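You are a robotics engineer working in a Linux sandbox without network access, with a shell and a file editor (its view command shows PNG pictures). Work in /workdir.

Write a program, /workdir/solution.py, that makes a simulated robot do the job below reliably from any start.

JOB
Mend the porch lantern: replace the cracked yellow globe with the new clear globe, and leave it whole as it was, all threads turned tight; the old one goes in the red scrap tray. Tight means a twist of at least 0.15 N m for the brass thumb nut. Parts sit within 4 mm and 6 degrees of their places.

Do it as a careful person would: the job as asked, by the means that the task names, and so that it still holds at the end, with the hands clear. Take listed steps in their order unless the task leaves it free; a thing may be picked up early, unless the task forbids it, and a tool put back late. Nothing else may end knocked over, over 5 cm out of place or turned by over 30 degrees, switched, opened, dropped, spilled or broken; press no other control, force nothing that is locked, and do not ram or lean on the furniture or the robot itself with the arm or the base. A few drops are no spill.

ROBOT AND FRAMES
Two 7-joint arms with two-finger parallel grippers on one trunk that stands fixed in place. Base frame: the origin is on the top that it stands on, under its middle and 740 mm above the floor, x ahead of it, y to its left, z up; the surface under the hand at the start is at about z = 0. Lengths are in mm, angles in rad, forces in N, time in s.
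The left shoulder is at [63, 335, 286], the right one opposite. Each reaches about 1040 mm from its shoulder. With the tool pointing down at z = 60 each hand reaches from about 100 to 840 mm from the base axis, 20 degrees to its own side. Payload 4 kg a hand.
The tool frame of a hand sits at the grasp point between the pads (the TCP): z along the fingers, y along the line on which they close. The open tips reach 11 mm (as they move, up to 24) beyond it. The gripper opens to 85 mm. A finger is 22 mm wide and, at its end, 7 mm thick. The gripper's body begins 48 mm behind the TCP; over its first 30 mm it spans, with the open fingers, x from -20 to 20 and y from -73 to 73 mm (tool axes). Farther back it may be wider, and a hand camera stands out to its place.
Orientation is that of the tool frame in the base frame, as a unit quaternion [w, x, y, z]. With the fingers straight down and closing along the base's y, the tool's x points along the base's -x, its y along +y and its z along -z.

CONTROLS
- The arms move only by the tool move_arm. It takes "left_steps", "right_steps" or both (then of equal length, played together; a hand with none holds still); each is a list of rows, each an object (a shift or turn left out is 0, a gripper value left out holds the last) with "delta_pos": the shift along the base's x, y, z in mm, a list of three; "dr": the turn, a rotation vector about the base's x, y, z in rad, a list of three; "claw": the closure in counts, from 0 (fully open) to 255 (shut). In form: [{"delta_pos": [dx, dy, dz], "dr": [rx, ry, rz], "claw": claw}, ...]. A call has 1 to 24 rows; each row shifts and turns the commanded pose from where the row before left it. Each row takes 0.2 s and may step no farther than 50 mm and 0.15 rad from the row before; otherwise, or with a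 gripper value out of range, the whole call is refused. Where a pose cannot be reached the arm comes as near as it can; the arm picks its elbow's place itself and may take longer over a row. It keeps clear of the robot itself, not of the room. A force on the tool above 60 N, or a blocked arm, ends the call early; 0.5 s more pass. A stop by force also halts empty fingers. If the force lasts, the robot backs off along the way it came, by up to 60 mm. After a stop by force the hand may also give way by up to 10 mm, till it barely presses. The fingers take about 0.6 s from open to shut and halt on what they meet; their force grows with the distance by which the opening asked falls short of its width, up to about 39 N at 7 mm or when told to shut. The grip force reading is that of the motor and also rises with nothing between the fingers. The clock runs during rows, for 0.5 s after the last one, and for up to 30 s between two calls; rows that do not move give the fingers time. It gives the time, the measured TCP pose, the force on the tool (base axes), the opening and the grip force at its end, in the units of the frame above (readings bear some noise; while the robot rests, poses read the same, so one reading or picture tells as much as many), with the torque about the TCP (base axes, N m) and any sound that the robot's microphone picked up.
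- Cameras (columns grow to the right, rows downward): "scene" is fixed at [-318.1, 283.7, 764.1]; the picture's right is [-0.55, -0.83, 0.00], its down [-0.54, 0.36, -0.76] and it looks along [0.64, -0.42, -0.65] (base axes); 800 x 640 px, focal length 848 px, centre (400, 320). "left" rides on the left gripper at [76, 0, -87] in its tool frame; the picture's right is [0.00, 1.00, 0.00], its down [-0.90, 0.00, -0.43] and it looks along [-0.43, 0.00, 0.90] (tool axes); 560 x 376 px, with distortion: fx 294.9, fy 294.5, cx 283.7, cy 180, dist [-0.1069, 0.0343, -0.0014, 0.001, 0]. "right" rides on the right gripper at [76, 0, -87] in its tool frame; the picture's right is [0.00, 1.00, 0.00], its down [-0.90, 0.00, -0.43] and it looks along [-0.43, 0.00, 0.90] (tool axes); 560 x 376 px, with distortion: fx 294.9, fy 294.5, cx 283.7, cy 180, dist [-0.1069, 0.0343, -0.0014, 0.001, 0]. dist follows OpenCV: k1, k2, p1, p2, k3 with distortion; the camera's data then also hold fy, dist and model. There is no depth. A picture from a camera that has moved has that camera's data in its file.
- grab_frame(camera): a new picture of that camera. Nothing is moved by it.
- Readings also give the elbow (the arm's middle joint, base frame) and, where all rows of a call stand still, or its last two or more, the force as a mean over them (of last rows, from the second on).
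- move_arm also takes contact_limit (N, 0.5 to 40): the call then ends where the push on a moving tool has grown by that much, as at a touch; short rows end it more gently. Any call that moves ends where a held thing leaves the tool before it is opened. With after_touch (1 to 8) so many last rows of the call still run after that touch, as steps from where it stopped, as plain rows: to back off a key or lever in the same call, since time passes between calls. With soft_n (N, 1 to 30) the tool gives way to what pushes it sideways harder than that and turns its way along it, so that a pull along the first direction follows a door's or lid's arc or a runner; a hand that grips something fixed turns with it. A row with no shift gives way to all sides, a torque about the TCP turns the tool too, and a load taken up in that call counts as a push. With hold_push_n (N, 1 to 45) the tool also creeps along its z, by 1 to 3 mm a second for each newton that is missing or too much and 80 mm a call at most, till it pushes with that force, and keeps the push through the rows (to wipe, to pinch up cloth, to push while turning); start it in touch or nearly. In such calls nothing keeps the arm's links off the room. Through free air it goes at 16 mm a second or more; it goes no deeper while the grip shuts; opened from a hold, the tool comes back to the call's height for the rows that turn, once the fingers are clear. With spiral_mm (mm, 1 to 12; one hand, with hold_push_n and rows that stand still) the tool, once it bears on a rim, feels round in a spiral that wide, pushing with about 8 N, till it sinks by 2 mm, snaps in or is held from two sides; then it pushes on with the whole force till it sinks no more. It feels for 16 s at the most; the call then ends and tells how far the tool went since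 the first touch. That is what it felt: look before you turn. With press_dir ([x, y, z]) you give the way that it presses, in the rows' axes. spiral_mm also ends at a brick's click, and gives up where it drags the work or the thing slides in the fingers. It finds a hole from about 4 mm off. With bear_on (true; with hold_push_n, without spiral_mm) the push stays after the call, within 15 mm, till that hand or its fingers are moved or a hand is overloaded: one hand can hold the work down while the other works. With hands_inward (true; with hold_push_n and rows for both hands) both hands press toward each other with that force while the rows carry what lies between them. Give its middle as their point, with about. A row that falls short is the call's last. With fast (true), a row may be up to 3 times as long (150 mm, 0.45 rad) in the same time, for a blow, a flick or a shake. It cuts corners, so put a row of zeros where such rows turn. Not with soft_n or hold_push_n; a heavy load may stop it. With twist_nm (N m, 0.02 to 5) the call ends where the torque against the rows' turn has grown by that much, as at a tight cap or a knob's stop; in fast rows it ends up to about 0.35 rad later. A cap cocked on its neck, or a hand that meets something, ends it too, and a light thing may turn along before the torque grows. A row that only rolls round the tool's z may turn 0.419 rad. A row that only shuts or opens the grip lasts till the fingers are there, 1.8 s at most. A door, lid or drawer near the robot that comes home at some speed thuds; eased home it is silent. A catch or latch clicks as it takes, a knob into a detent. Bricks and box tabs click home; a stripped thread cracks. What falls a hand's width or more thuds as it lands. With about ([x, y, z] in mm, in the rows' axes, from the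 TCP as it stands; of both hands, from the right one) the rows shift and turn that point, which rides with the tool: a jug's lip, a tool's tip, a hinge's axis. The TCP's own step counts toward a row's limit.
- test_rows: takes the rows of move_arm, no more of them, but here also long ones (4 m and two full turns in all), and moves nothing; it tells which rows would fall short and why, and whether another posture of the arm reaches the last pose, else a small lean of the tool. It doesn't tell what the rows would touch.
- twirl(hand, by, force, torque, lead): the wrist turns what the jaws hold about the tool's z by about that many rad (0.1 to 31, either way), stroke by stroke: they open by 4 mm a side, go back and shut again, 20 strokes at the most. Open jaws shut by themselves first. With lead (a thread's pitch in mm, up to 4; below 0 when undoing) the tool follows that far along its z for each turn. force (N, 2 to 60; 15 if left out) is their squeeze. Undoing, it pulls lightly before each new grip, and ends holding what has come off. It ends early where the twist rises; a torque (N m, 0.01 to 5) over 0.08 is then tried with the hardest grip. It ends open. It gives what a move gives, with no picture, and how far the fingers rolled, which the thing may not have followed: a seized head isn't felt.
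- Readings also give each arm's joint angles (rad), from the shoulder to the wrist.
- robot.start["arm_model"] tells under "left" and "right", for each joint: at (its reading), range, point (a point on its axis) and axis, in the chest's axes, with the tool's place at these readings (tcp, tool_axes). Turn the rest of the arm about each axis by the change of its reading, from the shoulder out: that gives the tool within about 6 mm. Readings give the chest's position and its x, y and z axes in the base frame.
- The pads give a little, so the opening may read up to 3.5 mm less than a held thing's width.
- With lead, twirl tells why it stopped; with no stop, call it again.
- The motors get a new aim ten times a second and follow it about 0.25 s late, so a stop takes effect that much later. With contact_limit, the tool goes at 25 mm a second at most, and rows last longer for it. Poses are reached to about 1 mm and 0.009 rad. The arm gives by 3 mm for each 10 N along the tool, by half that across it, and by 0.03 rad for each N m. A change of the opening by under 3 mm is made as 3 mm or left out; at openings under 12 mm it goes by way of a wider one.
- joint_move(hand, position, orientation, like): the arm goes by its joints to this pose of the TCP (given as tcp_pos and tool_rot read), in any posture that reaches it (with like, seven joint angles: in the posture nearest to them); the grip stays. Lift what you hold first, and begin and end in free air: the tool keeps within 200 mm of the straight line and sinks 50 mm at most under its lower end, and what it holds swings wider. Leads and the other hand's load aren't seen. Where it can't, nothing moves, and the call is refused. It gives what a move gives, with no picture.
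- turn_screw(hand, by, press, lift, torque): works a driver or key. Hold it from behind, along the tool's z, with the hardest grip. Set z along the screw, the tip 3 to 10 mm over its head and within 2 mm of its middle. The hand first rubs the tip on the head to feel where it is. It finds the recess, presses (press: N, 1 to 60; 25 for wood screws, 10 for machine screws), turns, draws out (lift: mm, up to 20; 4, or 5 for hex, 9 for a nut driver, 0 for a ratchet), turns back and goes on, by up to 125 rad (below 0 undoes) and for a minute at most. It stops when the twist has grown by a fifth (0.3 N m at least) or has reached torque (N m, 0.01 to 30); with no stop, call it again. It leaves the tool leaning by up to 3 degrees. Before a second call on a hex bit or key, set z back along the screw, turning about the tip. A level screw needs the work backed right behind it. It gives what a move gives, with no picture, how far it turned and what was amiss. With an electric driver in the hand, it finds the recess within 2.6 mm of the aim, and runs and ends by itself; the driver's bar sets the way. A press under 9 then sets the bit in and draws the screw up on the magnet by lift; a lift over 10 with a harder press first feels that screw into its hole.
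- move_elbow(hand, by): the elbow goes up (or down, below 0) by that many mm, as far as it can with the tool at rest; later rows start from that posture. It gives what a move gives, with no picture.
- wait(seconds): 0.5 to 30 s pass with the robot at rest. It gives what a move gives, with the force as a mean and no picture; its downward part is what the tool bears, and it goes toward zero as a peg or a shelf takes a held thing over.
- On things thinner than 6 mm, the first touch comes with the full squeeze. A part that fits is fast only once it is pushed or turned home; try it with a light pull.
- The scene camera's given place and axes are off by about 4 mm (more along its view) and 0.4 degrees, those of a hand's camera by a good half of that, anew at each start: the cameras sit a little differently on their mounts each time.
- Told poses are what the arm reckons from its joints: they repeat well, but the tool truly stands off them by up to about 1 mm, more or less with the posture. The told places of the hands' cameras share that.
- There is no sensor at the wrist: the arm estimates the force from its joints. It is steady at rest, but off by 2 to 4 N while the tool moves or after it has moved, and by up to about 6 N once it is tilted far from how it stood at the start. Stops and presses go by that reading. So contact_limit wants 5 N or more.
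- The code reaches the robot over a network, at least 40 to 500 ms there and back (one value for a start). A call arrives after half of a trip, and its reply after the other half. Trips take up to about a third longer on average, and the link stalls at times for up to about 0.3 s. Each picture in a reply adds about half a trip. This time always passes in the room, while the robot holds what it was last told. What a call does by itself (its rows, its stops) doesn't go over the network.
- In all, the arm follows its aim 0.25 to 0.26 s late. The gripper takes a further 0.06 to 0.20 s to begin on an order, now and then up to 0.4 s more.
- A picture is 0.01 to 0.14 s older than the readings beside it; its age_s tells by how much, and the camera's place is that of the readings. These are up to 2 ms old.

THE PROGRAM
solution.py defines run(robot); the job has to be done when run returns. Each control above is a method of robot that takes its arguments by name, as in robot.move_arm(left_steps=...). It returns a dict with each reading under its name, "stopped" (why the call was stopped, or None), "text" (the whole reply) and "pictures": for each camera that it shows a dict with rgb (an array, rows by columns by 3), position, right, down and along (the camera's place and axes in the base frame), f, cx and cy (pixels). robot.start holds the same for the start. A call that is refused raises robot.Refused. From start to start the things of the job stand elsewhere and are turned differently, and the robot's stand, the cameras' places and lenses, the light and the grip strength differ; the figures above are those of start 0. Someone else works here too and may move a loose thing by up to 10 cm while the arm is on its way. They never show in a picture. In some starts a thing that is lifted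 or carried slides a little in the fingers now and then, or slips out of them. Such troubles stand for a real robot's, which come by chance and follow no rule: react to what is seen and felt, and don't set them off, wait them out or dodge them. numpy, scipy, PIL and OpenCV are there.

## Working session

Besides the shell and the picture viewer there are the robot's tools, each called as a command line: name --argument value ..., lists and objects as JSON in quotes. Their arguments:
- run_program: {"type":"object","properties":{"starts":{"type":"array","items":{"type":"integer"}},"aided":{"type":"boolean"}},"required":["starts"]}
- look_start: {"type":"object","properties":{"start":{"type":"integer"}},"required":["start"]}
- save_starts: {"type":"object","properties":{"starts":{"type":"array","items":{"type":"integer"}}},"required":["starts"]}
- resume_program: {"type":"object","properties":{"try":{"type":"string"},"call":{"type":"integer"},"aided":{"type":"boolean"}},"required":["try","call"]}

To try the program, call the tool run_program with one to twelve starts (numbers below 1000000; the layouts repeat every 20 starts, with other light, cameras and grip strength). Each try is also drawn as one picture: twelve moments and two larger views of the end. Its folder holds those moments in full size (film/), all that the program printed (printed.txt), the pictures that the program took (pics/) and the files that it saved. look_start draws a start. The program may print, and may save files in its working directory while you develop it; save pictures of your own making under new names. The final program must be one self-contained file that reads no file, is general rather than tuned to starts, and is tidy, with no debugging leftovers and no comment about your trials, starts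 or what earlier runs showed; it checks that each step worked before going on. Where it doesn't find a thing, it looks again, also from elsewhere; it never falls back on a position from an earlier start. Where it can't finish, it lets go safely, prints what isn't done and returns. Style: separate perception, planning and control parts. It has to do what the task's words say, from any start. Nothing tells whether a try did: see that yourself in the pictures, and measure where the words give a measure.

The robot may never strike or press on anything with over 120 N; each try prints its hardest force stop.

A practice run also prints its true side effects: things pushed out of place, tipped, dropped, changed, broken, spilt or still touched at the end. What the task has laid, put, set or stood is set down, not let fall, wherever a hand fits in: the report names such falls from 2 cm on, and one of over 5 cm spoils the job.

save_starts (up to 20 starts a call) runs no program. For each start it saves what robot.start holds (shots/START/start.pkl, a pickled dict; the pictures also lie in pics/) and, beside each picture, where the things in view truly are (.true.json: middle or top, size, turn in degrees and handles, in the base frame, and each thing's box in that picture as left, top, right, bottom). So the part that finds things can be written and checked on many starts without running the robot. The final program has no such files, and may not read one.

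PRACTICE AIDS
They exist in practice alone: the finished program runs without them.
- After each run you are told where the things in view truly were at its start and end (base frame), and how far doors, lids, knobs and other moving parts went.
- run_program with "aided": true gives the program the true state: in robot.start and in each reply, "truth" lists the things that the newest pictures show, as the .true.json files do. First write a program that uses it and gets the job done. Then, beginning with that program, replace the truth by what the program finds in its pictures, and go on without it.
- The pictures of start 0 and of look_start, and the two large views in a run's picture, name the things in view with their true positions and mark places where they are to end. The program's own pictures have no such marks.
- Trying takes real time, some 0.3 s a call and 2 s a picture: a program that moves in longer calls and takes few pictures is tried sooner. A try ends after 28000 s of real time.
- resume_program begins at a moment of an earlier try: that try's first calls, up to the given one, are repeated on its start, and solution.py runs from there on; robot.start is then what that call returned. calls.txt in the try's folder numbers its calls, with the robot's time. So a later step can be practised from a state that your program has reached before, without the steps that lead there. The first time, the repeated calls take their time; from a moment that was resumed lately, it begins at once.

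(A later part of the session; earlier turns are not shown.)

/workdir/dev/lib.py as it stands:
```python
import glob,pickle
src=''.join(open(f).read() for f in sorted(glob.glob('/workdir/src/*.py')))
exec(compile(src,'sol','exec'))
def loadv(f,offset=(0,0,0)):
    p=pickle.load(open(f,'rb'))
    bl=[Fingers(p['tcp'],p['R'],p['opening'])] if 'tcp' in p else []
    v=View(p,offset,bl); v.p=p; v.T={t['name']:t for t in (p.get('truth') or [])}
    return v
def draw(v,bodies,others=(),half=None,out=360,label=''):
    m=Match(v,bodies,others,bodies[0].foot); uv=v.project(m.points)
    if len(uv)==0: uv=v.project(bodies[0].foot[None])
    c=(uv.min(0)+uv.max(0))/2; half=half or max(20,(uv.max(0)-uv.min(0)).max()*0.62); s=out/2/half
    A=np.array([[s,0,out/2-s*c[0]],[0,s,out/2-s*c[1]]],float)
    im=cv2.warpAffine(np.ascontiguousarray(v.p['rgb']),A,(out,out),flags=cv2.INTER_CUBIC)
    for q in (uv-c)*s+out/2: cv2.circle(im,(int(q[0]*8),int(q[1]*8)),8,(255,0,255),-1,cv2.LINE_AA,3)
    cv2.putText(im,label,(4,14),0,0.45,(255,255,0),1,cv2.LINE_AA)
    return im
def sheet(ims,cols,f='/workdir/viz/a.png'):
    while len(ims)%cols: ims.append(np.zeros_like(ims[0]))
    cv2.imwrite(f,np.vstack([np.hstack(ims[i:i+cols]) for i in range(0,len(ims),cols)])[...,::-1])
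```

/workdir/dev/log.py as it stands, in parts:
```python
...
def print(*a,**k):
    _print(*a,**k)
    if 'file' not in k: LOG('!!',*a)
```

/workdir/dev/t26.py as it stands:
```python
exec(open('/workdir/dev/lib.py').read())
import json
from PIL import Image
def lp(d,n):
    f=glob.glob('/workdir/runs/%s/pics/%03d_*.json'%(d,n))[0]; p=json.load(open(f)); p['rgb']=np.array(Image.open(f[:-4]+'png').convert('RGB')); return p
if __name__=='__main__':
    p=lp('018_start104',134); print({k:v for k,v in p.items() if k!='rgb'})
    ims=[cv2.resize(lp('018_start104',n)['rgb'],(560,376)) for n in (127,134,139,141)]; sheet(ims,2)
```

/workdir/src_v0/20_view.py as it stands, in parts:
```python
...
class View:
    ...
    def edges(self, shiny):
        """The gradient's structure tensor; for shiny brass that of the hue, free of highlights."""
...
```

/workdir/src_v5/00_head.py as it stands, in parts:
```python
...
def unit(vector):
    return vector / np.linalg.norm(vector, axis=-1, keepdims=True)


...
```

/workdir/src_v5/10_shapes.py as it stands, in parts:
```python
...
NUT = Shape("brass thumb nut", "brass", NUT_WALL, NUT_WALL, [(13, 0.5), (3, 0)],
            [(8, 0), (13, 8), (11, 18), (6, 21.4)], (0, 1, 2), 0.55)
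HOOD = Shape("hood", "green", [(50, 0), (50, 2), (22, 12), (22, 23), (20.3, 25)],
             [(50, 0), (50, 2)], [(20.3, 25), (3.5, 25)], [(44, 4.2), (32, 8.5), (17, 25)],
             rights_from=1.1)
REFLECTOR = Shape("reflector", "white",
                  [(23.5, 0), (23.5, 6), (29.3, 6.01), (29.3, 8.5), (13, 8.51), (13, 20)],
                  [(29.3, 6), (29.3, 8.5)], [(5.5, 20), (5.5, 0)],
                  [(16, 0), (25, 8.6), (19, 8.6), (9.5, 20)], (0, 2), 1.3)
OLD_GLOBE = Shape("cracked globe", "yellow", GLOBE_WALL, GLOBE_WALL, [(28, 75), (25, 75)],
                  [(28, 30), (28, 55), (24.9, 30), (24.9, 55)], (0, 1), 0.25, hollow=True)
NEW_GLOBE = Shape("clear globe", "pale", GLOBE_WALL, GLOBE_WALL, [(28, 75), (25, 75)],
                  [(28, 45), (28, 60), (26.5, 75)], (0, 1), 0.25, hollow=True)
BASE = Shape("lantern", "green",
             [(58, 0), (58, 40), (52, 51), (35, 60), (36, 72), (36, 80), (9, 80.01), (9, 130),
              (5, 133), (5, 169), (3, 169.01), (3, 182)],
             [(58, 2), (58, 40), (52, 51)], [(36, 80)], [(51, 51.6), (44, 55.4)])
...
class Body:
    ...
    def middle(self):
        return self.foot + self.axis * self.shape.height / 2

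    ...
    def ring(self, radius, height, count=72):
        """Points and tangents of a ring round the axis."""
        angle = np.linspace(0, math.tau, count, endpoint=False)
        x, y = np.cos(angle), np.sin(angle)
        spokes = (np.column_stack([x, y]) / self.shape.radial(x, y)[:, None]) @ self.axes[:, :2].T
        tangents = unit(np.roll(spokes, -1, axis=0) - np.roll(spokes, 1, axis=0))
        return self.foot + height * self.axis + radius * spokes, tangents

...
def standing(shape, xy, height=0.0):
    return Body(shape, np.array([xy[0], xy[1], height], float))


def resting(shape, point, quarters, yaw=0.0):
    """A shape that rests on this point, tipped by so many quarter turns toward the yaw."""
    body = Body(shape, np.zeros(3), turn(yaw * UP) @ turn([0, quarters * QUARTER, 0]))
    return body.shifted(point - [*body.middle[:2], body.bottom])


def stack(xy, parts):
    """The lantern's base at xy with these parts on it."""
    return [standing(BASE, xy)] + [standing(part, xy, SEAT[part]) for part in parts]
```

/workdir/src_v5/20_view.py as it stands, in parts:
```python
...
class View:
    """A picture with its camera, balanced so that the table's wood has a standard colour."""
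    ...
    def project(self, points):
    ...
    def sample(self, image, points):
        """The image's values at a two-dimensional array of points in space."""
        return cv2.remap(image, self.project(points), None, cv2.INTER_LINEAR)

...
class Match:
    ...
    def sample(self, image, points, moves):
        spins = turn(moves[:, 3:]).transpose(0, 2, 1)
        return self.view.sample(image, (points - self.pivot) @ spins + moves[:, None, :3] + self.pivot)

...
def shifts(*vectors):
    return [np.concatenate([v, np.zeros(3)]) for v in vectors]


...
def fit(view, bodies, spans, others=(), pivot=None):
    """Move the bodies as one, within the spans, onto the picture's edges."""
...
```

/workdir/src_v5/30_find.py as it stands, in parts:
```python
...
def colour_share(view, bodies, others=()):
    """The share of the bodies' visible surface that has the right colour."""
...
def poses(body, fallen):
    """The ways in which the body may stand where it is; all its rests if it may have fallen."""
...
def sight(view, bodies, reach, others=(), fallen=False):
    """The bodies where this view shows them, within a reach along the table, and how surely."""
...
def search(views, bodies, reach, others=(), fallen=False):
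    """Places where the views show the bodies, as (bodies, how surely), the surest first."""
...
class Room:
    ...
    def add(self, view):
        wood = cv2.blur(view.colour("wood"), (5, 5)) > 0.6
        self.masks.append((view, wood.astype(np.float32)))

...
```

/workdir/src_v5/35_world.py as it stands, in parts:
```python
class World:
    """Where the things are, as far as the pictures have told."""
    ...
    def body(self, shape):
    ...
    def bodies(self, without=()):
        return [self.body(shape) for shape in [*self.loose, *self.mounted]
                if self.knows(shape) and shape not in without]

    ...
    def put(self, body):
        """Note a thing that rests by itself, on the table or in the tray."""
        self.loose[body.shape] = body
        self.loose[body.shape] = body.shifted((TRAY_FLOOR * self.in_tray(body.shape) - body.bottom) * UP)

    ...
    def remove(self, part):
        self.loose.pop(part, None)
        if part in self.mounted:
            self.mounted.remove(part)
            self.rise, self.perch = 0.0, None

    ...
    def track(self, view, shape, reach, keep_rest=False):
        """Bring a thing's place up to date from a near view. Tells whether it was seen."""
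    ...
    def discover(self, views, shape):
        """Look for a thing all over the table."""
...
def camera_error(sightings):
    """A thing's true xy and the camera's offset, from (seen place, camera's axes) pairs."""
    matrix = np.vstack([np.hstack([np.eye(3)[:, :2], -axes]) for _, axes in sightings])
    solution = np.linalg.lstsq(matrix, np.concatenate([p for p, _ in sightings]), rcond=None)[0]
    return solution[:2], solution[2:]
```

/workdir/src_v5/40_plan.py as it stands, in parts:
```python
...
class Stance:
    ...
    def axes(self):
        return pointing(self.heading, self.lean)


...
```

View /workdir/runs/023_start134/film.png

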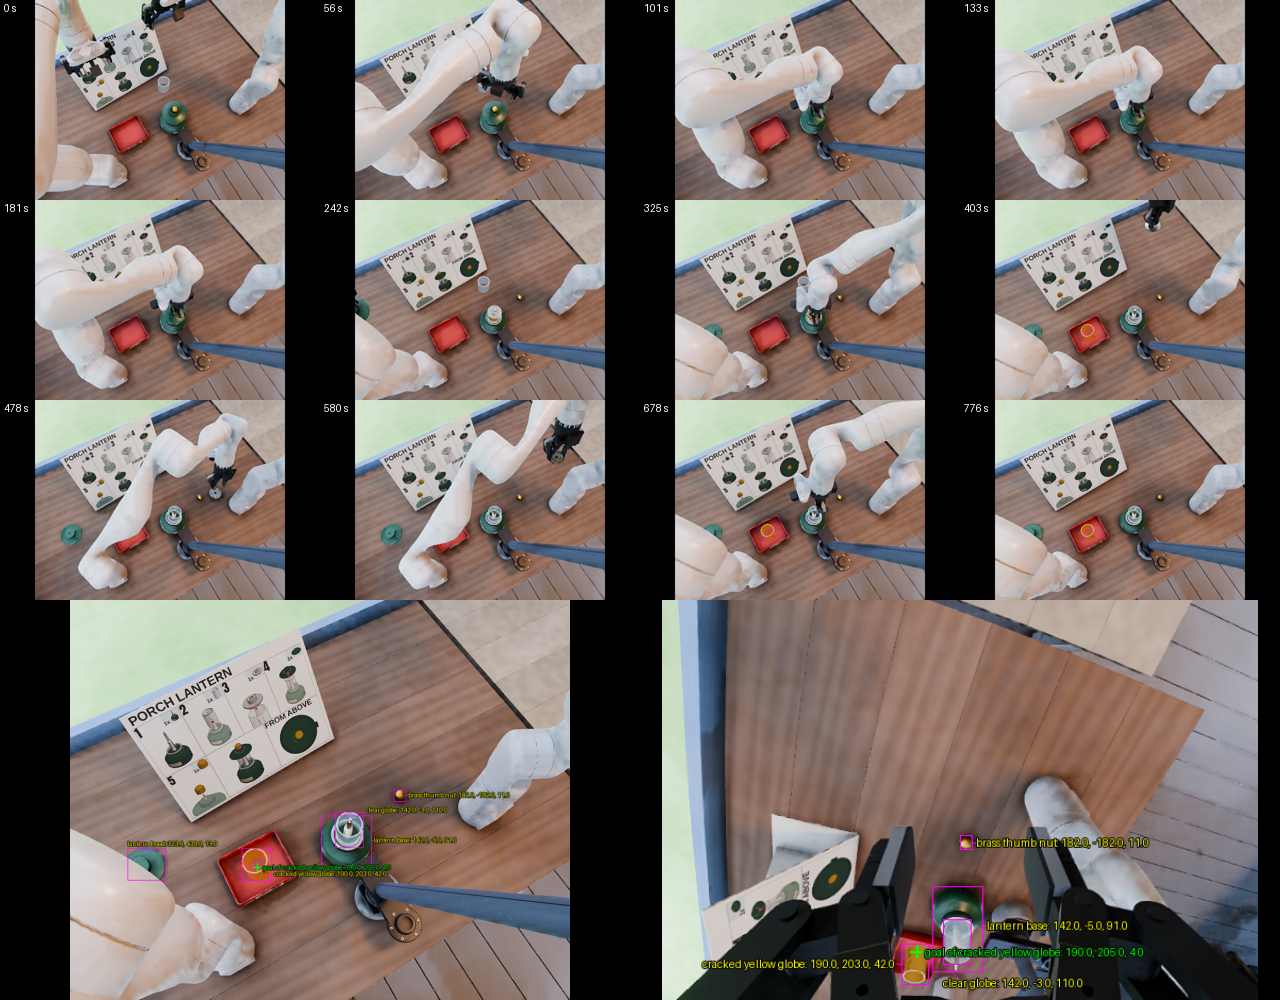

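```bash
cd /workdir && ls runs/023_start134/pics | grep png | tr '\n' ' '; echo; awk '{printf "%s:%s:%s ", $1,$2,substr($4,1,6)}' runs/023_start134/calls.txt | fold -w 200 | tail -n 32
```

```text
000_left.png 000_right.png 000_scene.png 005_scene.png 006_left.png 007_right.png 010_left.png 013_left.png 014_left.png 017_left.png 020_left.png 023_left.png 063_left.png 069_left.png 077_left.png 082_left.png 085_left.png 095_left.png 101_left.png 106_left.png 109_left.png 119_left.png 125_left.png 131_right.png 134_right.png 135_right.png 138_right.png 142_right.png 145_right.png 155_right.png 158_right.png 159_right.png 166_right.png 170_right.png 173_right.png 184_right.png 192_right.png 196_right.png 199_right.png 210_scene.png 211_left.png 212_right.png 214_right.png 217_right.png 220_right.png 225_right.png 237_scene.png 238_left.png 239_right.png 241_left.png 247_left.png 256_left.png 260_left.png 271_scene.png 272_left.png 273_right.png 275_left.png 280_left.png 292_left.png 296_left.png 310_scene.png 311_left.png 312_right.png 314_right.png 316_scene.png 317_left.png 318_right.png 320_right.png 322_right.png 324_right.png 327_scene.png 328_left.png 329_right.png 331_right.png 335_right.png 343_right.png 347_right.png 351_right.png 361_right.png 366_right.png 369_right.png 378_scene.png 379_left.png 380_right.png 384_right.png 388_right.png 392_right.png 403_right.png 
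1:10.5:joint_ 2:20.3:joint_ 3:20.4:grab_f 4:20.6:grab_f 5:20.8:grab_f 6:56.4:joint_ 7:56.4:grab_f 8:57.0:test_r 9:58.2:move_a 10:58.2:grab_f 11:58.8:grab_f 12:69.1:joint_ 13:69.2:grab_f 14:69.8:test_r
 15:71.0:move_a 16:71.1:grab_f 17:71.7:test_r 18:72.9:move_a 19:73.0:grab_f 20:74.1:move_a 21:75.7:move_a 22:77.0:move_a 23:85.6:move_a 24:91.1:move_a 25:92.3:move_a 26:100.9:move_a 27:106.8:move_a 28
:108.2:move_a 29:116.8:move_a 30:122.8:move_a 31:124.2:move_a 32:133.0:move_a 33:139.1:move_a 34:140.7:move_a 35:149.4:move_a 36:155.2:move_a 37:156.4:move_a 38:165.0:move_a 39:170.8:move_a 40:172.2:m
ove_a 41:180.8:move_a 42:187.0:move_a 43:188.2:move_a 44:196.8:move_a 45:198.2:move_a 46:198.3:grab_f 47:199.5:move_a 48:201.5:test_r 49:202.7:move_a 50:205.1:joint_ 51:205.2:test_r 52:205.3:grab_f 53
:207.6:move_a 54:209.4:move_a 55:210.5:move_a 56:211.7:move_a 57:212.9:move_a 58:213.9:move_a 59:214.0:grab_f 60:214.8:test_r 61:217.3:move_a 62:225.3:joint_ 63:225.4:grab_f 64:226.1:test_r 65:227.3:m
ove_a 66:227.4:grab_f 67:228.5:move_a 68:230.3:move_a 69:232.1:move_a 70:233.7:move_a 71:235.8:test_r 72:237.0:move_a 73:242.1:joint_ 74:242.2:test_r 75:242.2:grab_f 76:244.5:move_a 77:246.5:move_a 78
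:247.5:move_a 79:248.7:move_a 80:249.8:move_a 81:249.9:grab_f 82:250.7:test_r 83:252.5:move_a 84:257.4:joint_ 85:257.5:grab_f 86:258.0:test_r 87:259.2:move_a 88:259.3:grab_f 89:260.4:move_a 90:262.6:m
ove_a 91:264.3:move_a 92:265.9:move_a 93:268.0:test_r 94:269.4:move_a 95:273.3:joint_ 96:273.4:test_r 97:273.5:grab_f 98:275.9:move_a 99:278.0:move_a 100:279.2:move_a 101:280.5:move_a 102:281.5:move_a
 103:281.6:grab_f 104:282.1:test_r 105:284.8:move_a 106:290.4:joint_ 107:295.8:joint_ 108:295.9:grab_f 109:296.3:test_r 110:297.5:move_a 111:297.6:grab_f 112:298.1:grab_f 113:308.3:joint_ 114:308.4:gr
ab_f 115:309.1:test_r 116:310.3:move_a 117:318.1:joint_ 118:318.2:grab_f 119:318.8:test_r 120:320.0:move_a 121:320.1:grab_f 122:321.2:move_a 123:324.7:move_a 124:325.5:move_a 125:326.7:move_a 126:329.
5:move_a 127:329.8:test_r 128:330.8:move_a 129:333.5:joint_ 130:333.6:grab_f 131:334.6:test_r 132:336.0:move_a 133:336.1:grab_f 134:336.9:grab_f 135:338.3:move_a 136:341.2:move_a 137:342.2:move_a 138:
343.4:move_a 139:344.4:move_a 140:344.5:grab_f 141:347.0:test_r 142:348.6:move_a 143:355.9:joint_ 144:356.0:grab_f 145:356.9:test_r 146:358.6:move_a 147:358.7:grab_f 148:359.8:move_a 149:361.9:move_a 
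150:362.9:move_a 151:364.1:move_a 152:364.3:test_r 153:366.1:move_a 154:374.1:joint_ 155:374.2:test_r 156:375.2:move_a 157:375.3:grab_f 158:376.4:move_a 159:381.2:move_a 160:382.9:move_a 161:384.1:mov
e_a 162:385.3:move_a 163:386.5:move_a 164:386.6:grab_f 165:389.2:test_r 166:390.4:move_a 167:393.1:joint_ 168:393.2:grab_f 169:394.1:test_r 170:395.9:move_a 171:396.0:grab_f 172:397.2:move_a 173:398.6
:move_a 174:399.8:move_a 175:401.0:move_a 176:401.2:test_r 177:403.2:move_a 178:405.2:joint_ 179:406.4:move_a 180:410.6:joint_ 181:410.6:grab_f 182:410.9:grab_f 183:411.0:grab_f 184:420.2:joint_ 185:4
20.3:grab_f 186:421.4:test_r 187:423.2:move_a 188:423.3:grab_f 189:424.6:test_r 190:426.4:move_a 191:426.5:grab_f 192:430.8:joint_ 193:430.9:test_r 194:432.9:move_a 195:433.0:grab_f 196:434.0:move_a 1
97:435.7:move_a 198:437.4:move_a 199:438.6:move_a 200:441.5:test_r 201:444.2:move_a 202:447.6:joint_ 203:449.5:move_a 204:449.6:test_r 205:450.8:move_a 206:453.9:joint_ 207:454.0:grab_f 208:454.2:grab
_f 209:454.4:grab_f 210:466.5:joint_ 211:466.6:grab_f 212:471.6:joint_ 213:476.0:joint_ 214:476.1:test_r 215:478.1:move_a 216:478.1:grab_f 217:479.5:move_a 218:481.1:move_a 219:482.1:move_a 220:483.6:
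move_a 221:485.0:move_a 222:485.1:test_r 223:487.9:move_a 224:492.8:joint_ 225:492.9:grab_f 226:498.6:joint_ 227:498.7:test_r 228:500.6:move_a 229:500.6:grab_f 230:501.9:move_a 231:503.5:move_a 232:50
5.0:move_a 233:506.3:move_a 234:507.7:move_a 235:507.9:test_r 236:510.7:move_a 237:516.4:joint_ 238:520.7:joint_ 239:520.8:grab_f 240:521.0:grab_f 241:521.1:grab_f 242:534.1:joint_ 243:534.2:grab_f 24
4:539.2:joint_ 245:543.5:joint_ 246:543.6:test_r 247:545.4:move_a 248:545.5:grab_f 249:546.8:move_a 250:548.1:move_a 251:548.9:move_a 252:549.7:move_a 253:551.2:move_a 254:553.0:move_a 255:554.4:move_
a 256:554.5:test_r 257:557.3:move_a 258:562.4:joint_ 259:562.5:grab_f 260:567.2:joint_ 261:567.3:test_r 262:570.0:move_a 263:570.0:grab_f 264:571.3:move_a 265:572.5:move_a 266:574.1:move_a 267:575.5:m
ove_a 268:576.9:move_a 269:577.0:test_r 270:579.8:move_a 271:580.8:move_e 272:582.4:move_a 273:587.9:joint_ 274:592.1:joint_ 275:592.2:grab_f 276:592.5:grab_f 277:592.6:grab_f 278:602.6:joint_ 279:602
.7:grab_f 280:608.1:joint_ 281:608.2:grab_f 282:608.4:grab_f 283:608.5:grab_f 284:616.9:joint_ 285:616.9:grab_f 286:624.9:joint_ 287:625.0:grab_f 288:635.5:joint_ 289:635.5:grab_f 290:643.5:joint_ 291
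:643.6:grab_f 292:643.7:grab_f 293:643.9:grab_f 294:654.6:joint_ 295:654.7:grab_f 296:657.2:move_a 297:663.8:joint_ 298:664.8:move_a 299:664.9:grab_f 300:665.7:test_r 301:666.9:move_a 302:671.3:joint_
 303:672.1:move_a 304:676.9:joint_ 305:677.9:move_a 306:678.0:grab_f 307:678.8:test_r 308:679.8:move_a 309:685.6:joint_ 310:685.7:grab_f 311:694.2:joint_ 312:694.3:test_r 313:695.5:move_a 314:695.6:gr
ab_f 315:696.8:move_a 316:699.0:move_a 317:700.7:move_a 318:701.9:move_a 319:703.3:move_a 320:703.4:test_r 321:704.8:move_a 322:707.8:joint_ 323:708.8:move_a 324:708.8:grab_f 325:709.7:test_r 326:710.
7:move_a 327:713.6:joint_ 328:713.7:grab_f 329:714.4:test_r 330:715.6:move_a 331:715.6:grab_f 332:716.8:move_a 333:719.0:move_a 334:720.2:move_a 335:721.4:move_a 336:722.8:move_a 337:722.9:test_r 338:
724.4:move_a 339:729.6:joint_ 340:729.7:grab_f 341:729.9:grab_f 342:730.1:grab_f 343:737.7:move_a 344:743.3:joint_ 345:744.3:move_a 346:744.4:grab_f 347:745.2:test_r 348:746.4:move_a 349:749.4:joint_ 
350:749.5:grab_f 351:755.1:joint_ 352:755.2:test_r 353:756.4:move_a 354:756.5:grab_f 355:757.7:move_a 356:759.9:move_a 357:761.1:move_a 358:762.3:move_a 359:763.7:move_a 360:763.8:test_r 361:765.2:mov
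e_a 362:768.2:joint_ 363:769.2:move_a 364:769.2:grab_f 365:769.6:test_r 366:770.6:move_a 367:776.2:joint_ 
```

```bash
cd /workdir && cat > dev/pp.py <<'E'
import glob, cv2, numpy as np, sys
d=sys.argv[1]; cols=int(sys.argv[2]); ims=[]; w=1960//cols; h=int(w*376/560)
for n in map(int,sys.argv[3:]):
    f=glob.glob(f'/workdir/runs/{d}/pics/{n:03d}_*.png')[0]
    c=cv2.resize(cv2.imread(f),(w,h),interpolation=cv2.INTER_AREA); cv2.putText(c,f.split('/')[-1][:-4],(4,18),0,0.6,(0,255,255),2); ims.append(c)
while len(ims)%cols: ims.append(np.zeros_like(ims[0]))
cv2.imwrite('/tmp/pp.png',np.vstack([np.hstack(ims[i:i+cols]) for i in range(0,len(ims),cols)]))
E
python3 dev/pp.py 023_start134 5 125 196 199 210 212 214 217 220 225 237 239 241 247 256 260 271 273 275 280 292 296 310 311 312 314
```

```text
(no output)
```

View /tmp/pp.png

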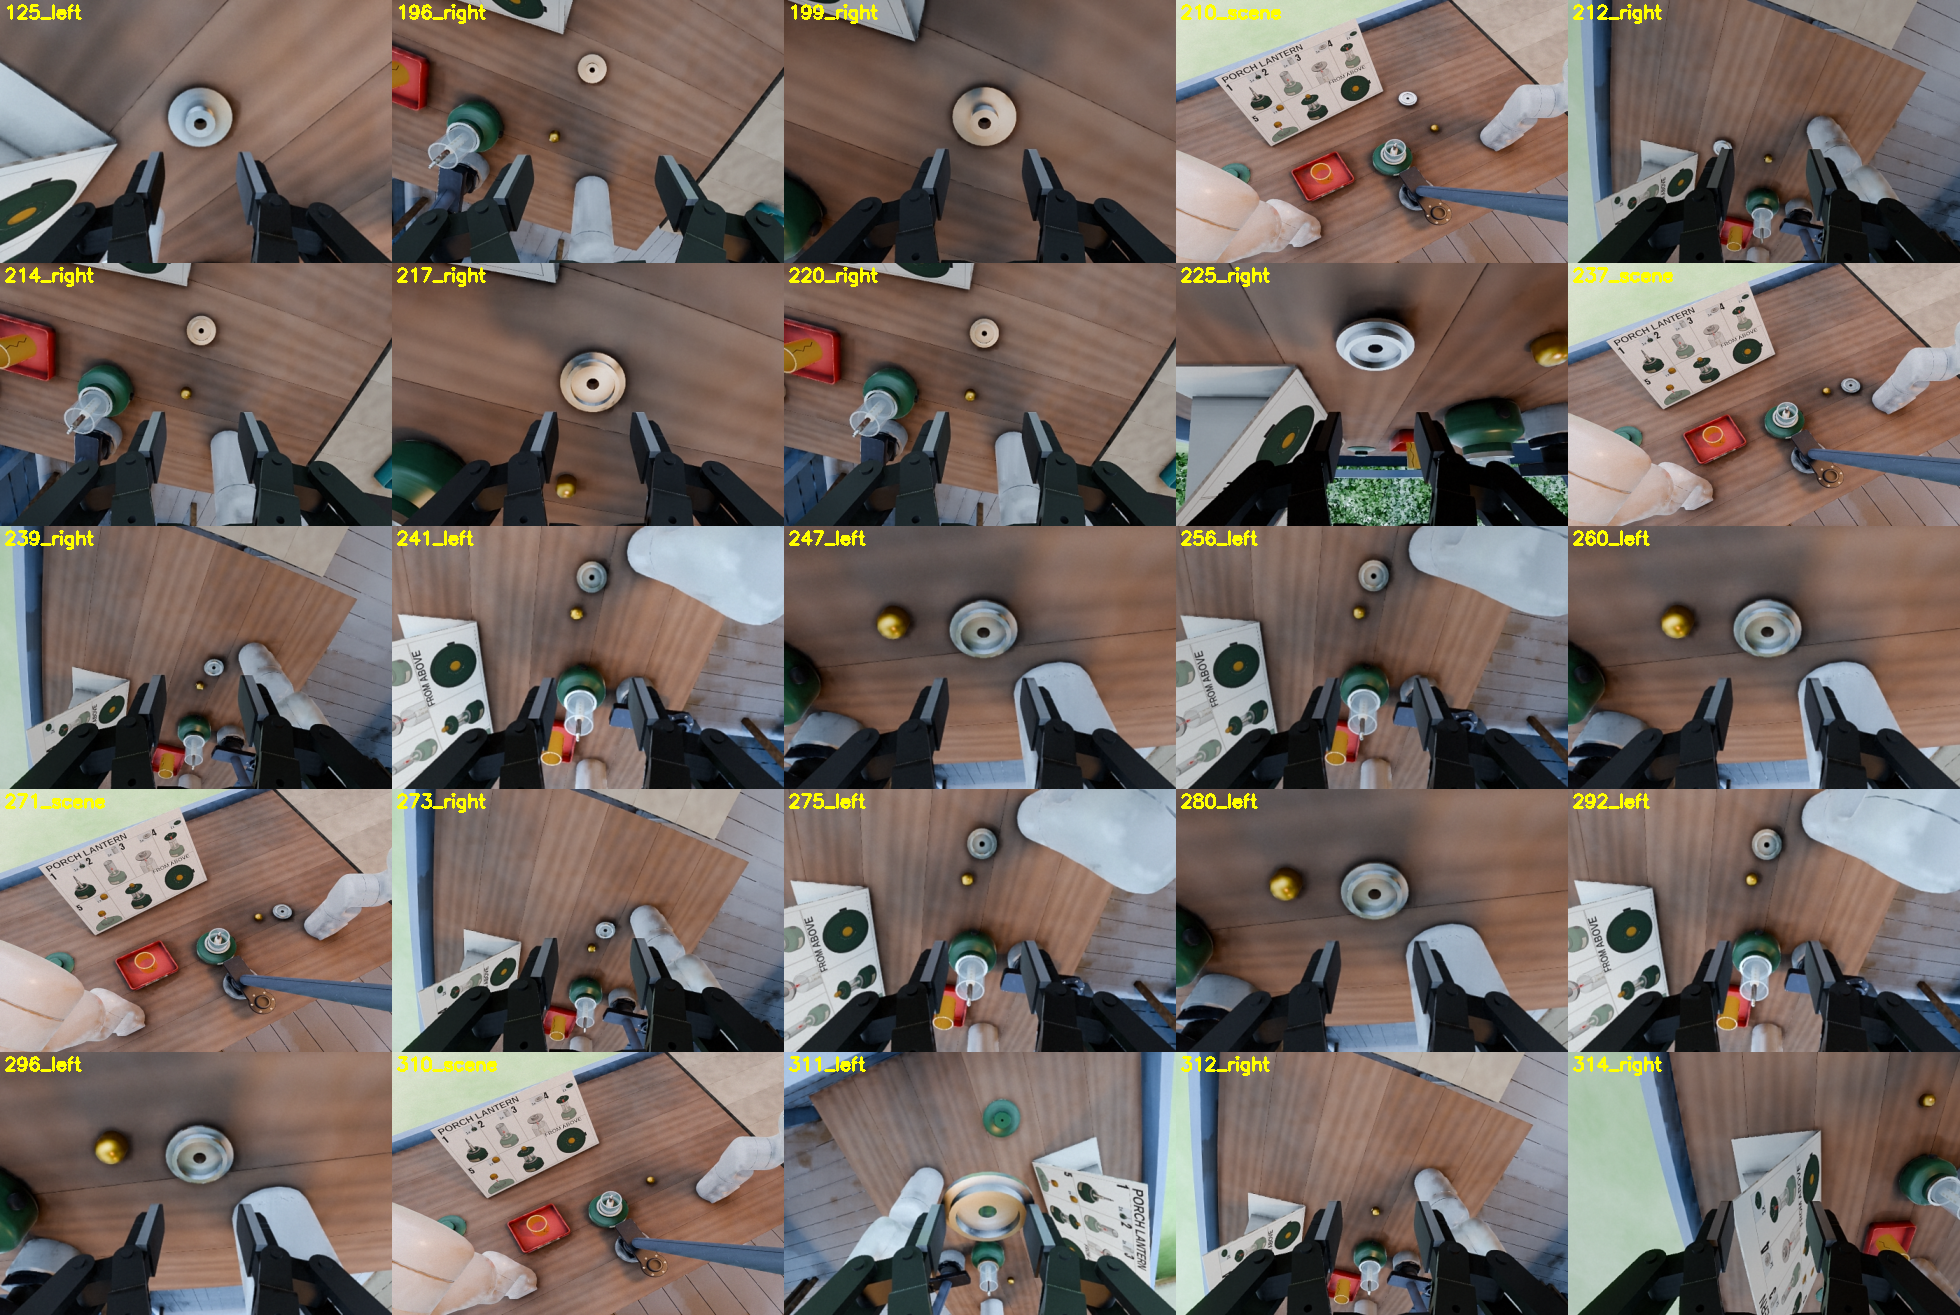

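```bash
cd /workdir && cat > dev/t32.py <<'E'
exec(open('/workdir/dev/t26.py').read().split("if __name__")[0])
ims=[]
for n,xy in ((217,None),(225,None),(247,None),(260,None),(280,None),(296,None),(199,None),(125,None)):
    p=lp('023_start134',n); v=View(p); v.p=p
    # guess from centre ray
    best=None
    g=search([v],[standing(REFLECTOR,(250,-200))],400,[],True)
    b=g[0][0][0]
    out=[]
    for q in (0,2):
        (s,),r=fit(v,[resting(REFLECTOR,np.array([*b.middle[:2],0]),q)],shifts([9,0,0],[0,9,0]))
        out.append((q,np.round(s.middle,1),round(r,3))); ims.append(draw(v,[s],label=f'{n} q{q} {r:.3f}',out=320))
    print(n,out,round(math.dist(v.eye,b.middle)))
sheet(ims,6)
E
python3 dev/t32.py
```

```text
217 [(0, array([ 333.2, -176.5,   10. ]), 0.643), (2, array([ 330.8, -177.2,   10. ]), 0.803)] 191
225 [(0, array([ 329.2, -165.3,   10. ]), 0.712), (2, array([ 327.7, -171.2,   10. ]), 0.758)] 165
247 [(0, array([ 157.5, -259.4,   10. ]), 0.648), (2, array([ 161.7, -261.2,   10. ]), 0.749)] 186
260 [(0, array([ 157.7, -258.1,   10. ]), 0.652), (2, array([ 161.3, -260.1,   10. ]), 0.745)] 187
280 [(0, array([ 158.3, -257.2,   10. ]), 0.671), (2, array([ 162.2, -258.9,   10. ]), 0.752)] 186
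296 [(0, array([ 157.2, -256.7,   10. ]), 0.638), (2, array([ 160.6, -258.8,   10. ]), 0.738)] 187
199 [(0, array([ 362.6, -205.6,   10. ]), 0.898), (2, array([ 364.3, -204.9,   10. ]), 0.842)] 192
125 [(0, array([ 360.1, -201.6,   10. ]), 0.866), (2, array([ 361.1, -202.7,   10. ]), 0.85)] 192
```

View /workdir/viz/a.png

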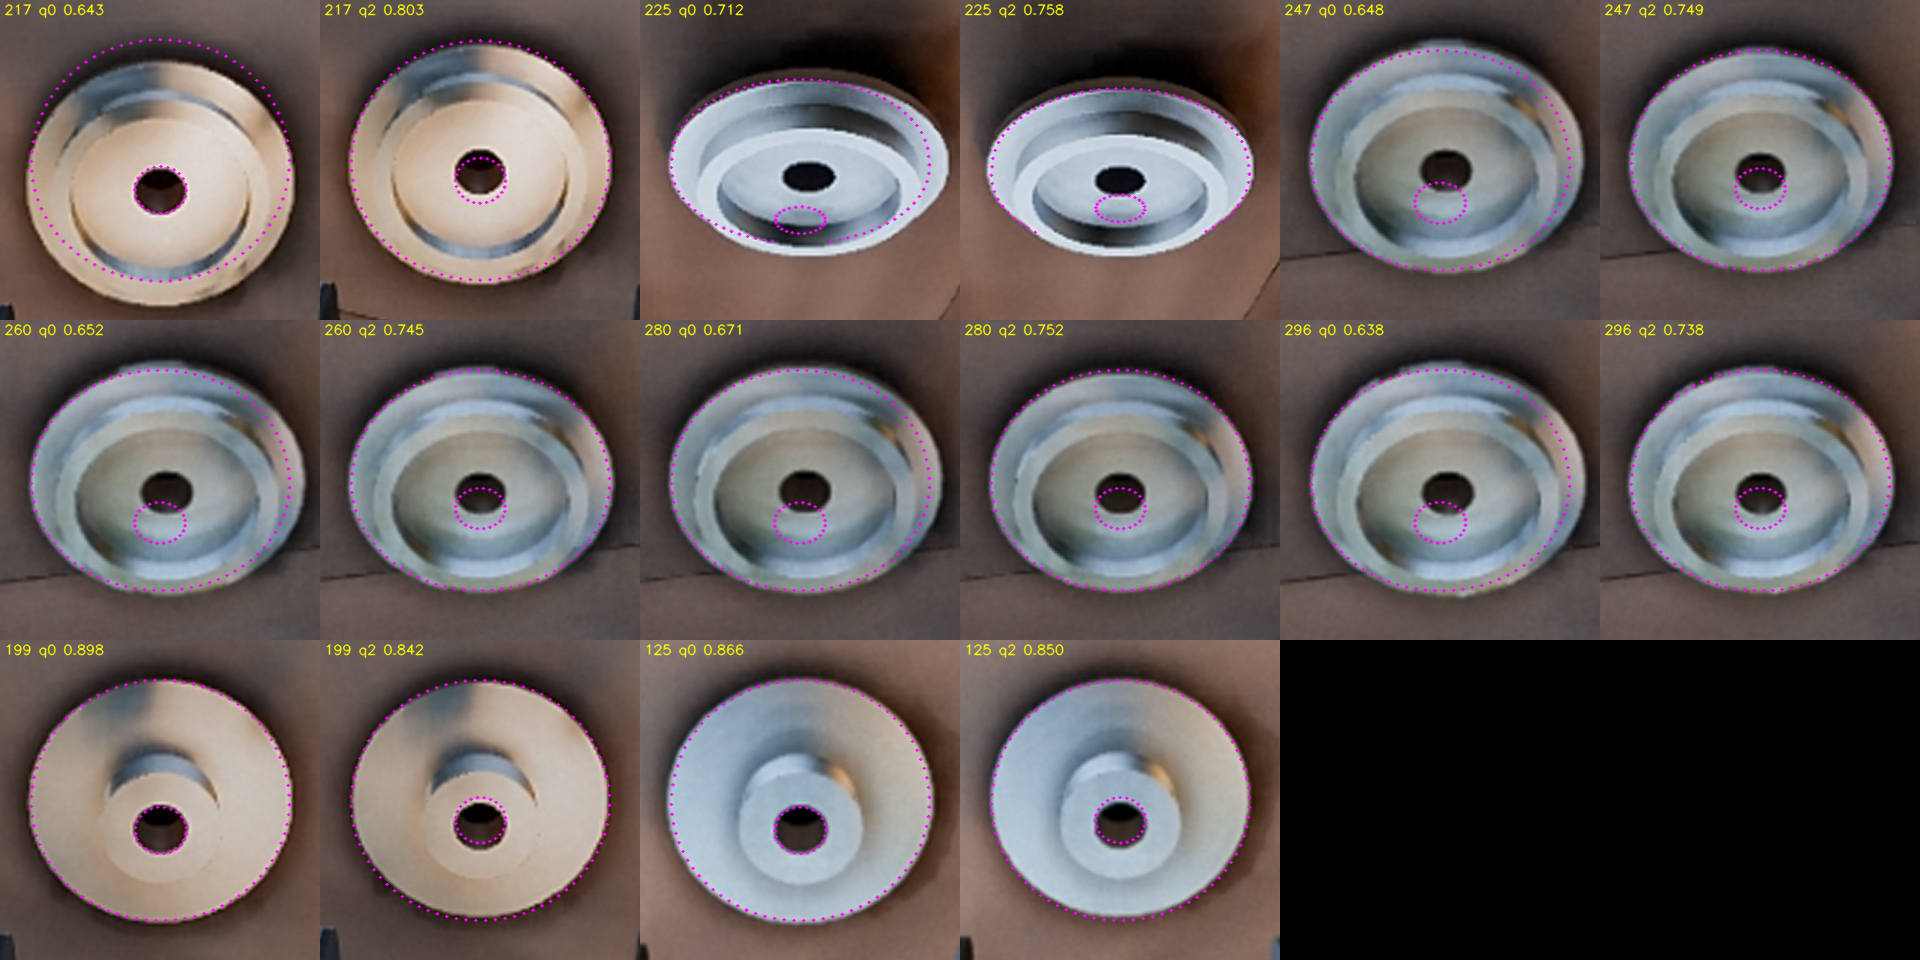

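```bash
cd /workdir && cat > dev/t33.py <<'E'
exec(open('/workdir/dev/t26.py').read().split("if __name__")[0])
D='023_start134'
def calib(ns,xy):
    s=[]
    for n in ns:
        v=View(lp(D,n)); f,r=fit(v,stack(xy,[OLD_GLOBE,REFLECTOR,HOOD]),shifts(*np.diag([11,11,7]))); s.append((f[0].foot,v.axes))
    return camera_error(s)
xy,off=calib((13,14),(142,-2)); print(xy,off)
w=World(np.array([(0,0),(63,335),(63,-335)])); w.mounted=[NEW_GLOBE]; w.put(standing(BASE,xy)); w.put(standing(NUT,(182,-182))); w.fallen.add(REFLECTOR)
for tri,far,near in (((237,238,239),241,247),(None,256,260),((271,272,273),275,280),(None,292,296)):
    if tri:
        w.remove(REFLECTOR); w.discover([View(lp(D,n),off if n in (238,272) else (0,0,0)) for n in tri],REFLECTOR); print('disc',np.round(w.body(REFLECTOR).middle,1),w.body(REFLECTOR).quarters)
    for n,reach in ((far,22),(near,7)):
        v=View(lp(D,n),off); b=w.body(REFLECTOR)
        for first in poses(b,True):
            (s,),r=fit(v,[first],shifts([reach,0,0],[0,reach,0]),w.bodies([REFLECTOR])); print('   ',n,s.quarters,np.round(s.middle,1),round(r,3),round(colour_share(v,[s]),2))
        ok=w.track(v,REFLECTOR,reach); print(n,ok,ok and (np.round(w.body(REFLECTOR).middle,1),w.body(REFLECTOR).quarters))
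E
python3 dev/t33.py
```

```text
[-632.69448512   85.13022662] [546.0464131  499.78678219 239.45527155]
disc [ 161.9 -262.4   10. ] 0
    241 0 [ 161.9 -262.4   10. ] 0.0 0.0
    241 2 [ 161.9 -262.4   10. ] 0.0 0.0
241 False FalseTraceback (most recent call last):
  File "/workdir/dev/t33.py", line 14, in <module>
    v=View(lp(D,n),off); b=w.body(REFLECTOR)
                           ~~~~~~^^^^^^^^^^^
  File "sol", line 552, in body
Trouble: the reflector has been lost from sight
```

```bash
cd /workdir && sed -i 's/calib((13,14)/calib((14,17)/' dev/t33.py && python3 dev/t33.py
```

```text
[142.15086136  -1.35088483] [-0.93395868 -2.47654638  2.3807703 ]
disc [ 161.9 -262.4   10. ] 0
    241 0 [ 164.2 -260.7   10. ] 0.84 0.68
    241 2 [ 164.3 -261.1   10. ] 0.846 0.38
241 True (array([ 164.2, -260.7,   10. ]), 0)
    247 0 [ 160.6 -260.1   10. ] 0.746 0.71
    247 2 [ 164.1 -260.6   10. ] 0.735 0.65
247 True (array([ 160.6, -260.1,   10. ]), 0)
    256 0 [ 164.3 -260.    10. ] 0.857 0.77
    256 2 [ 164.4 -260.4   10. ] 0.862 0.63
256 True (array([ 164.3, -260. ,   10. ]), 0)
    260 0 [ 160.2 -258.9   10. ] 0.725 0.72
    260 2 [ 164.1 -259.6   10. ] 0.744 0.65
260 True (array([ 160.2, -258.9,   10. ]), 0)
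disc [ 159.8 -258.6   10. ] 0
    275 0 [ 164.3 -259.8   10. ] 0.843 0.72
    275 2 [ 164.4 -260.2   10. ] 0.849 0.3
275 True (array([ 164.3, -259.8,   10. ]), 0)
    280 0 [ 161.  -257.8   10. ] 0.749 0.71
    280 2 [ 164.6 -258.4   10. ] 0.724 0.66
280 True (array([ 161. , -257.8,   10. ]), 0)
    292 0 [ 163.4 -258.5   10. ] 0.85 0.75
    292 2 [ 163.6 -258.9   10. ] 0.856 0.6
292 True (array([ 163.4, -258.5,   10. ]), 0)
    296 0 [ 159.4 -257.8   10. ] 0.715 0.7
    296 2 [ 163.4 -258.3   10. ] 0.74 0.63
296 True (array([ 159.4, -257.8,   10. ]), 0)
```

```bash
cd /workdir && cat > dev/t34.py <<'E'
exec(open('/workdir/dev/t26.py').read().split("if __name__")[0])
D='023_start134'
def calib(ns,xy):
    s=[]
    for n in ns:
        v=View(lp(D,n)); f,r=fit(v,stack(xy,[OLD_GLOBE] if n>100 else [OLD_GLOBE,REFLECTOR,HOOD]),shifts(*np.diag([11,11,7]))); s.append((f[0].foot,v.axes))
    return camera_error(s)[1]
offs={'l':calib((14,17),(142,-2)),'r':calib((135,138),(142,-2))}; print(offs)
ims=[]
for n,h,xy,q in ((217,'r',(331,-177),2),(225,'r',(328,-171),2),(247,'l',(164,-260),2),(280,'l',(164,-259),2),(199,'r',(362,-205),0),(125,'l',(360,-201),0)):
    p=lp(D,n); v=View(p,offs[h]); v.p=p
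    keep=REFLECTOR.creases; REFLECTOR.creases=[]
    (s,),r=fit(v,[resting(REFLECTOR,np.array([*xy,0.]),q)],shifts([7,0,0],[0,7,0])); REFLECTOR.creases=keep
    def score(r,z):
        P,T=s.ring(r,z,64); t=unit(v.project(P+T)-v.project(P-T)); tx,ty=t.T
        e=(v.sample(v.edges(False),P[None])[0]*np.column_stack([ty*ty,-2*tx*ty,tx*tx])).sum(1); st=np.sqrt(np.maximum(e,0)); return (st/(st+6)).mean()
    R=np.arange(3,27,0.25); Z=np.arange(-3,24,0.5); S=np.array([[score(r,z) for r in R] for z in Z],np.float32)
    pk=np.argwhere(S==cv2.dilate(S,np.ones((9,9)))); pk=sorted(pk,key=lambda k:-S[tuple(k)])[:6]
    print(n,q,np.round(s.middle,1),[(float(R[j]),float(Z[i]),round(float(S[i,j]),2)) for i,j in pk])
E
python3 dev/t34.py
```

```text
{'l': array([-0.93395868, -2.47654638,  2.3807703 ]), 'r': array([-2.26882847, -0.69618159, -0.27814371])}
217 2 [ 330.1 -174.9   10. ] [(5.5, 6.5, 0.93), (3.25, 14.0, 0.79), (22.0, 11.5, 0.69), (19.5, 0.5, 0.68), (24.0, -3.0, 0.65), (22.0, 6.0, 0.65)]
225 2 [ 330.3 -172.4   10. ] [(5.5, 7.5, 0.94), (24.0, 1.0, 0.82), (19.75, 1.5, 0.78), (18.75, 6.5, 0.72), (3.75, -3.0, 0.71), (22.5, 9.5, 0.7)]
247 2 [ 164.1 -260.7   10. ] [(5.5, 6.5, 0.9), (19.25, 0.5, 0.72), (23.25, 0.0, 0.67), (23.25, 21.5, 0.65), (21.5, 9.5, 0.64), (26.75, 3.0, 0.63)]
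280 2 [ 164.6 -258.3   10. ] [(5.5, 6.5, 0.9), (19.25, 0.5, 0.7), (23.5, 0.0, 0.68), (23.25, 21.5, 0.65), (26.75, 3.0, 0.62), (17.75, 4.0, 0.62)]
199 0 [ 362.4 -203.3   10. ] [(5.75, 19.0, 0.92), (3.25, 11.5, 0.8), (12.0, 4.0, 0.61), (13.0, 1.5, 0.61), (10.0, 9.0, 0.59), (9.25, -3.0, 0.58)]
125 0 [ 362.5 -202.7   10. ] [(5.5, 19.0, 0.9), (3.0, 11.5, 0.78), (13.0, 19.0, 0.67), (12.0, 3.5, 0.59), (15.25, -2.5, 0.52), (9.5, -3.0, 0.52)]
```

```bash
cd /workdir && nproc && ls runs | awk -F_ '{print $1}' | sort | uniq -c | tr '\n' ' '; cat > dev/t35.py <<'E'
exec(open('/workdir/dev/t26.py').read().split("if __name__")[0])
from multiprocessing import Pool
def load(f):
    if f.endswith('pkl'): return pickle.load(open(f,'rb'))
    p=json.load(open(f)); p['rgb']=np.array(Image.open(f[:-4]+'png').convert('RGB')); return p
def one(f):
    try:
        if f.endswith('json'):
            j=json.load(open(f))
            if not 110<j['position'][2]<235: return None
        p=load(f)
        if 'dist' not in p or not 110<p['position'][2]<235: return None
        v=View(p); R=v.axes@np.array([[0,1,0],[-0.9,0,-0.43],[-0.43,0,0.9]])
        tcp=v.eye-R@np.array([76,0,-87.]); xy=tcp[:2]
        g=standing(REFLECTOR,xy)
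        if colour_share(v,[g])<0.15 and colour_share(v,[standing(REFLECTOR,xy+R[:2,2]*20)])<0.15: return None
        s,su=sight(v,[g],22,(),True)
        return (f,s[0].middle,s[0].quarters,su) if su>0.5 else None
    except Exception as e: return None
if __name__=='__main__':
    fs=[]
    for d in sorted(glob.glob('/workdir/runs/*')):
        if int(d.split('/')[-1][:3])<8: continue
        k=sorted(glob.glob(d+'/pics/*_left.json')+glob.glob(d+'/pics/*_right.json')); fs+=k or sorted(glob.glob(d+'/p[0-9]*.pkl'))
    print(len(fs))
    with Pool(4) as P: r=[x for x in P.map(one,fs,20) if x]
    pickle.dump(r,open('/workdir/dev/refl.pkl','wb')); print(len(r),sum(x[2]==2 for x in r))
E
OMP_NUM_THREADS=1 timeout 560 python3 dev/t35.py
```

```text
2
      1 002       1 003       3 004       3 005       6 006      12 007       8 008       8 009       6 010      12 011      12 012      12 013       4 014       1 015       1 016       1 017      12 018       1 019       6 020       4 021      12 022      12 023 6332
200 33
```

```bash
cd /workdir && cat > dev/t36.py <<'E'
exec(open('/workdir/dev/t35.py').read().split("if __name__")[0])
r=pickle.load(open('/workdir/dev/refl.pkl','rb')); ims=[]
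for i,(f,m,q,su) in enumerate(r):
    p=load(f); v=View(p); c=v.project(m[None])[0]; half=40*p['f']/math.dist(v.eye,m); s=49/half
    im=cv2.warpAffine(np.ascontiguousarray(p['rgb']),np.array([[s,0,49-s*c[0]],[0,s,49-s*c[1]]],float),(98,98),flags=cv2.INTER_AREA)
    cv2.putText(im,f'{i}',(1,11),0,0.42,(255,255,0) if q==0 else (255,0,255),1,cv2.LINE_AA); ims.append(im)
sheet(ims,20)
E
python3 dev/t36.py
```

```text
Traceback (most recent call last):
  File "/workdir/dev/t36.py", line 1, in <module>
    exec(open('/workdir/dev/t35.py').read().split("if __name__")[0])
    ~~~~^^^^^^^^^^^^^^^^^^^^^^^^^^^^^^^^^^^^^^^^^^^^^^^^^^^^^^^^^^^^
  File "<string>", line 1
    exec(open('/workdir/dev/t26.py').read().split("
                                                  ^
SyntaxError: unterminated string literal (detected at line 1)
```

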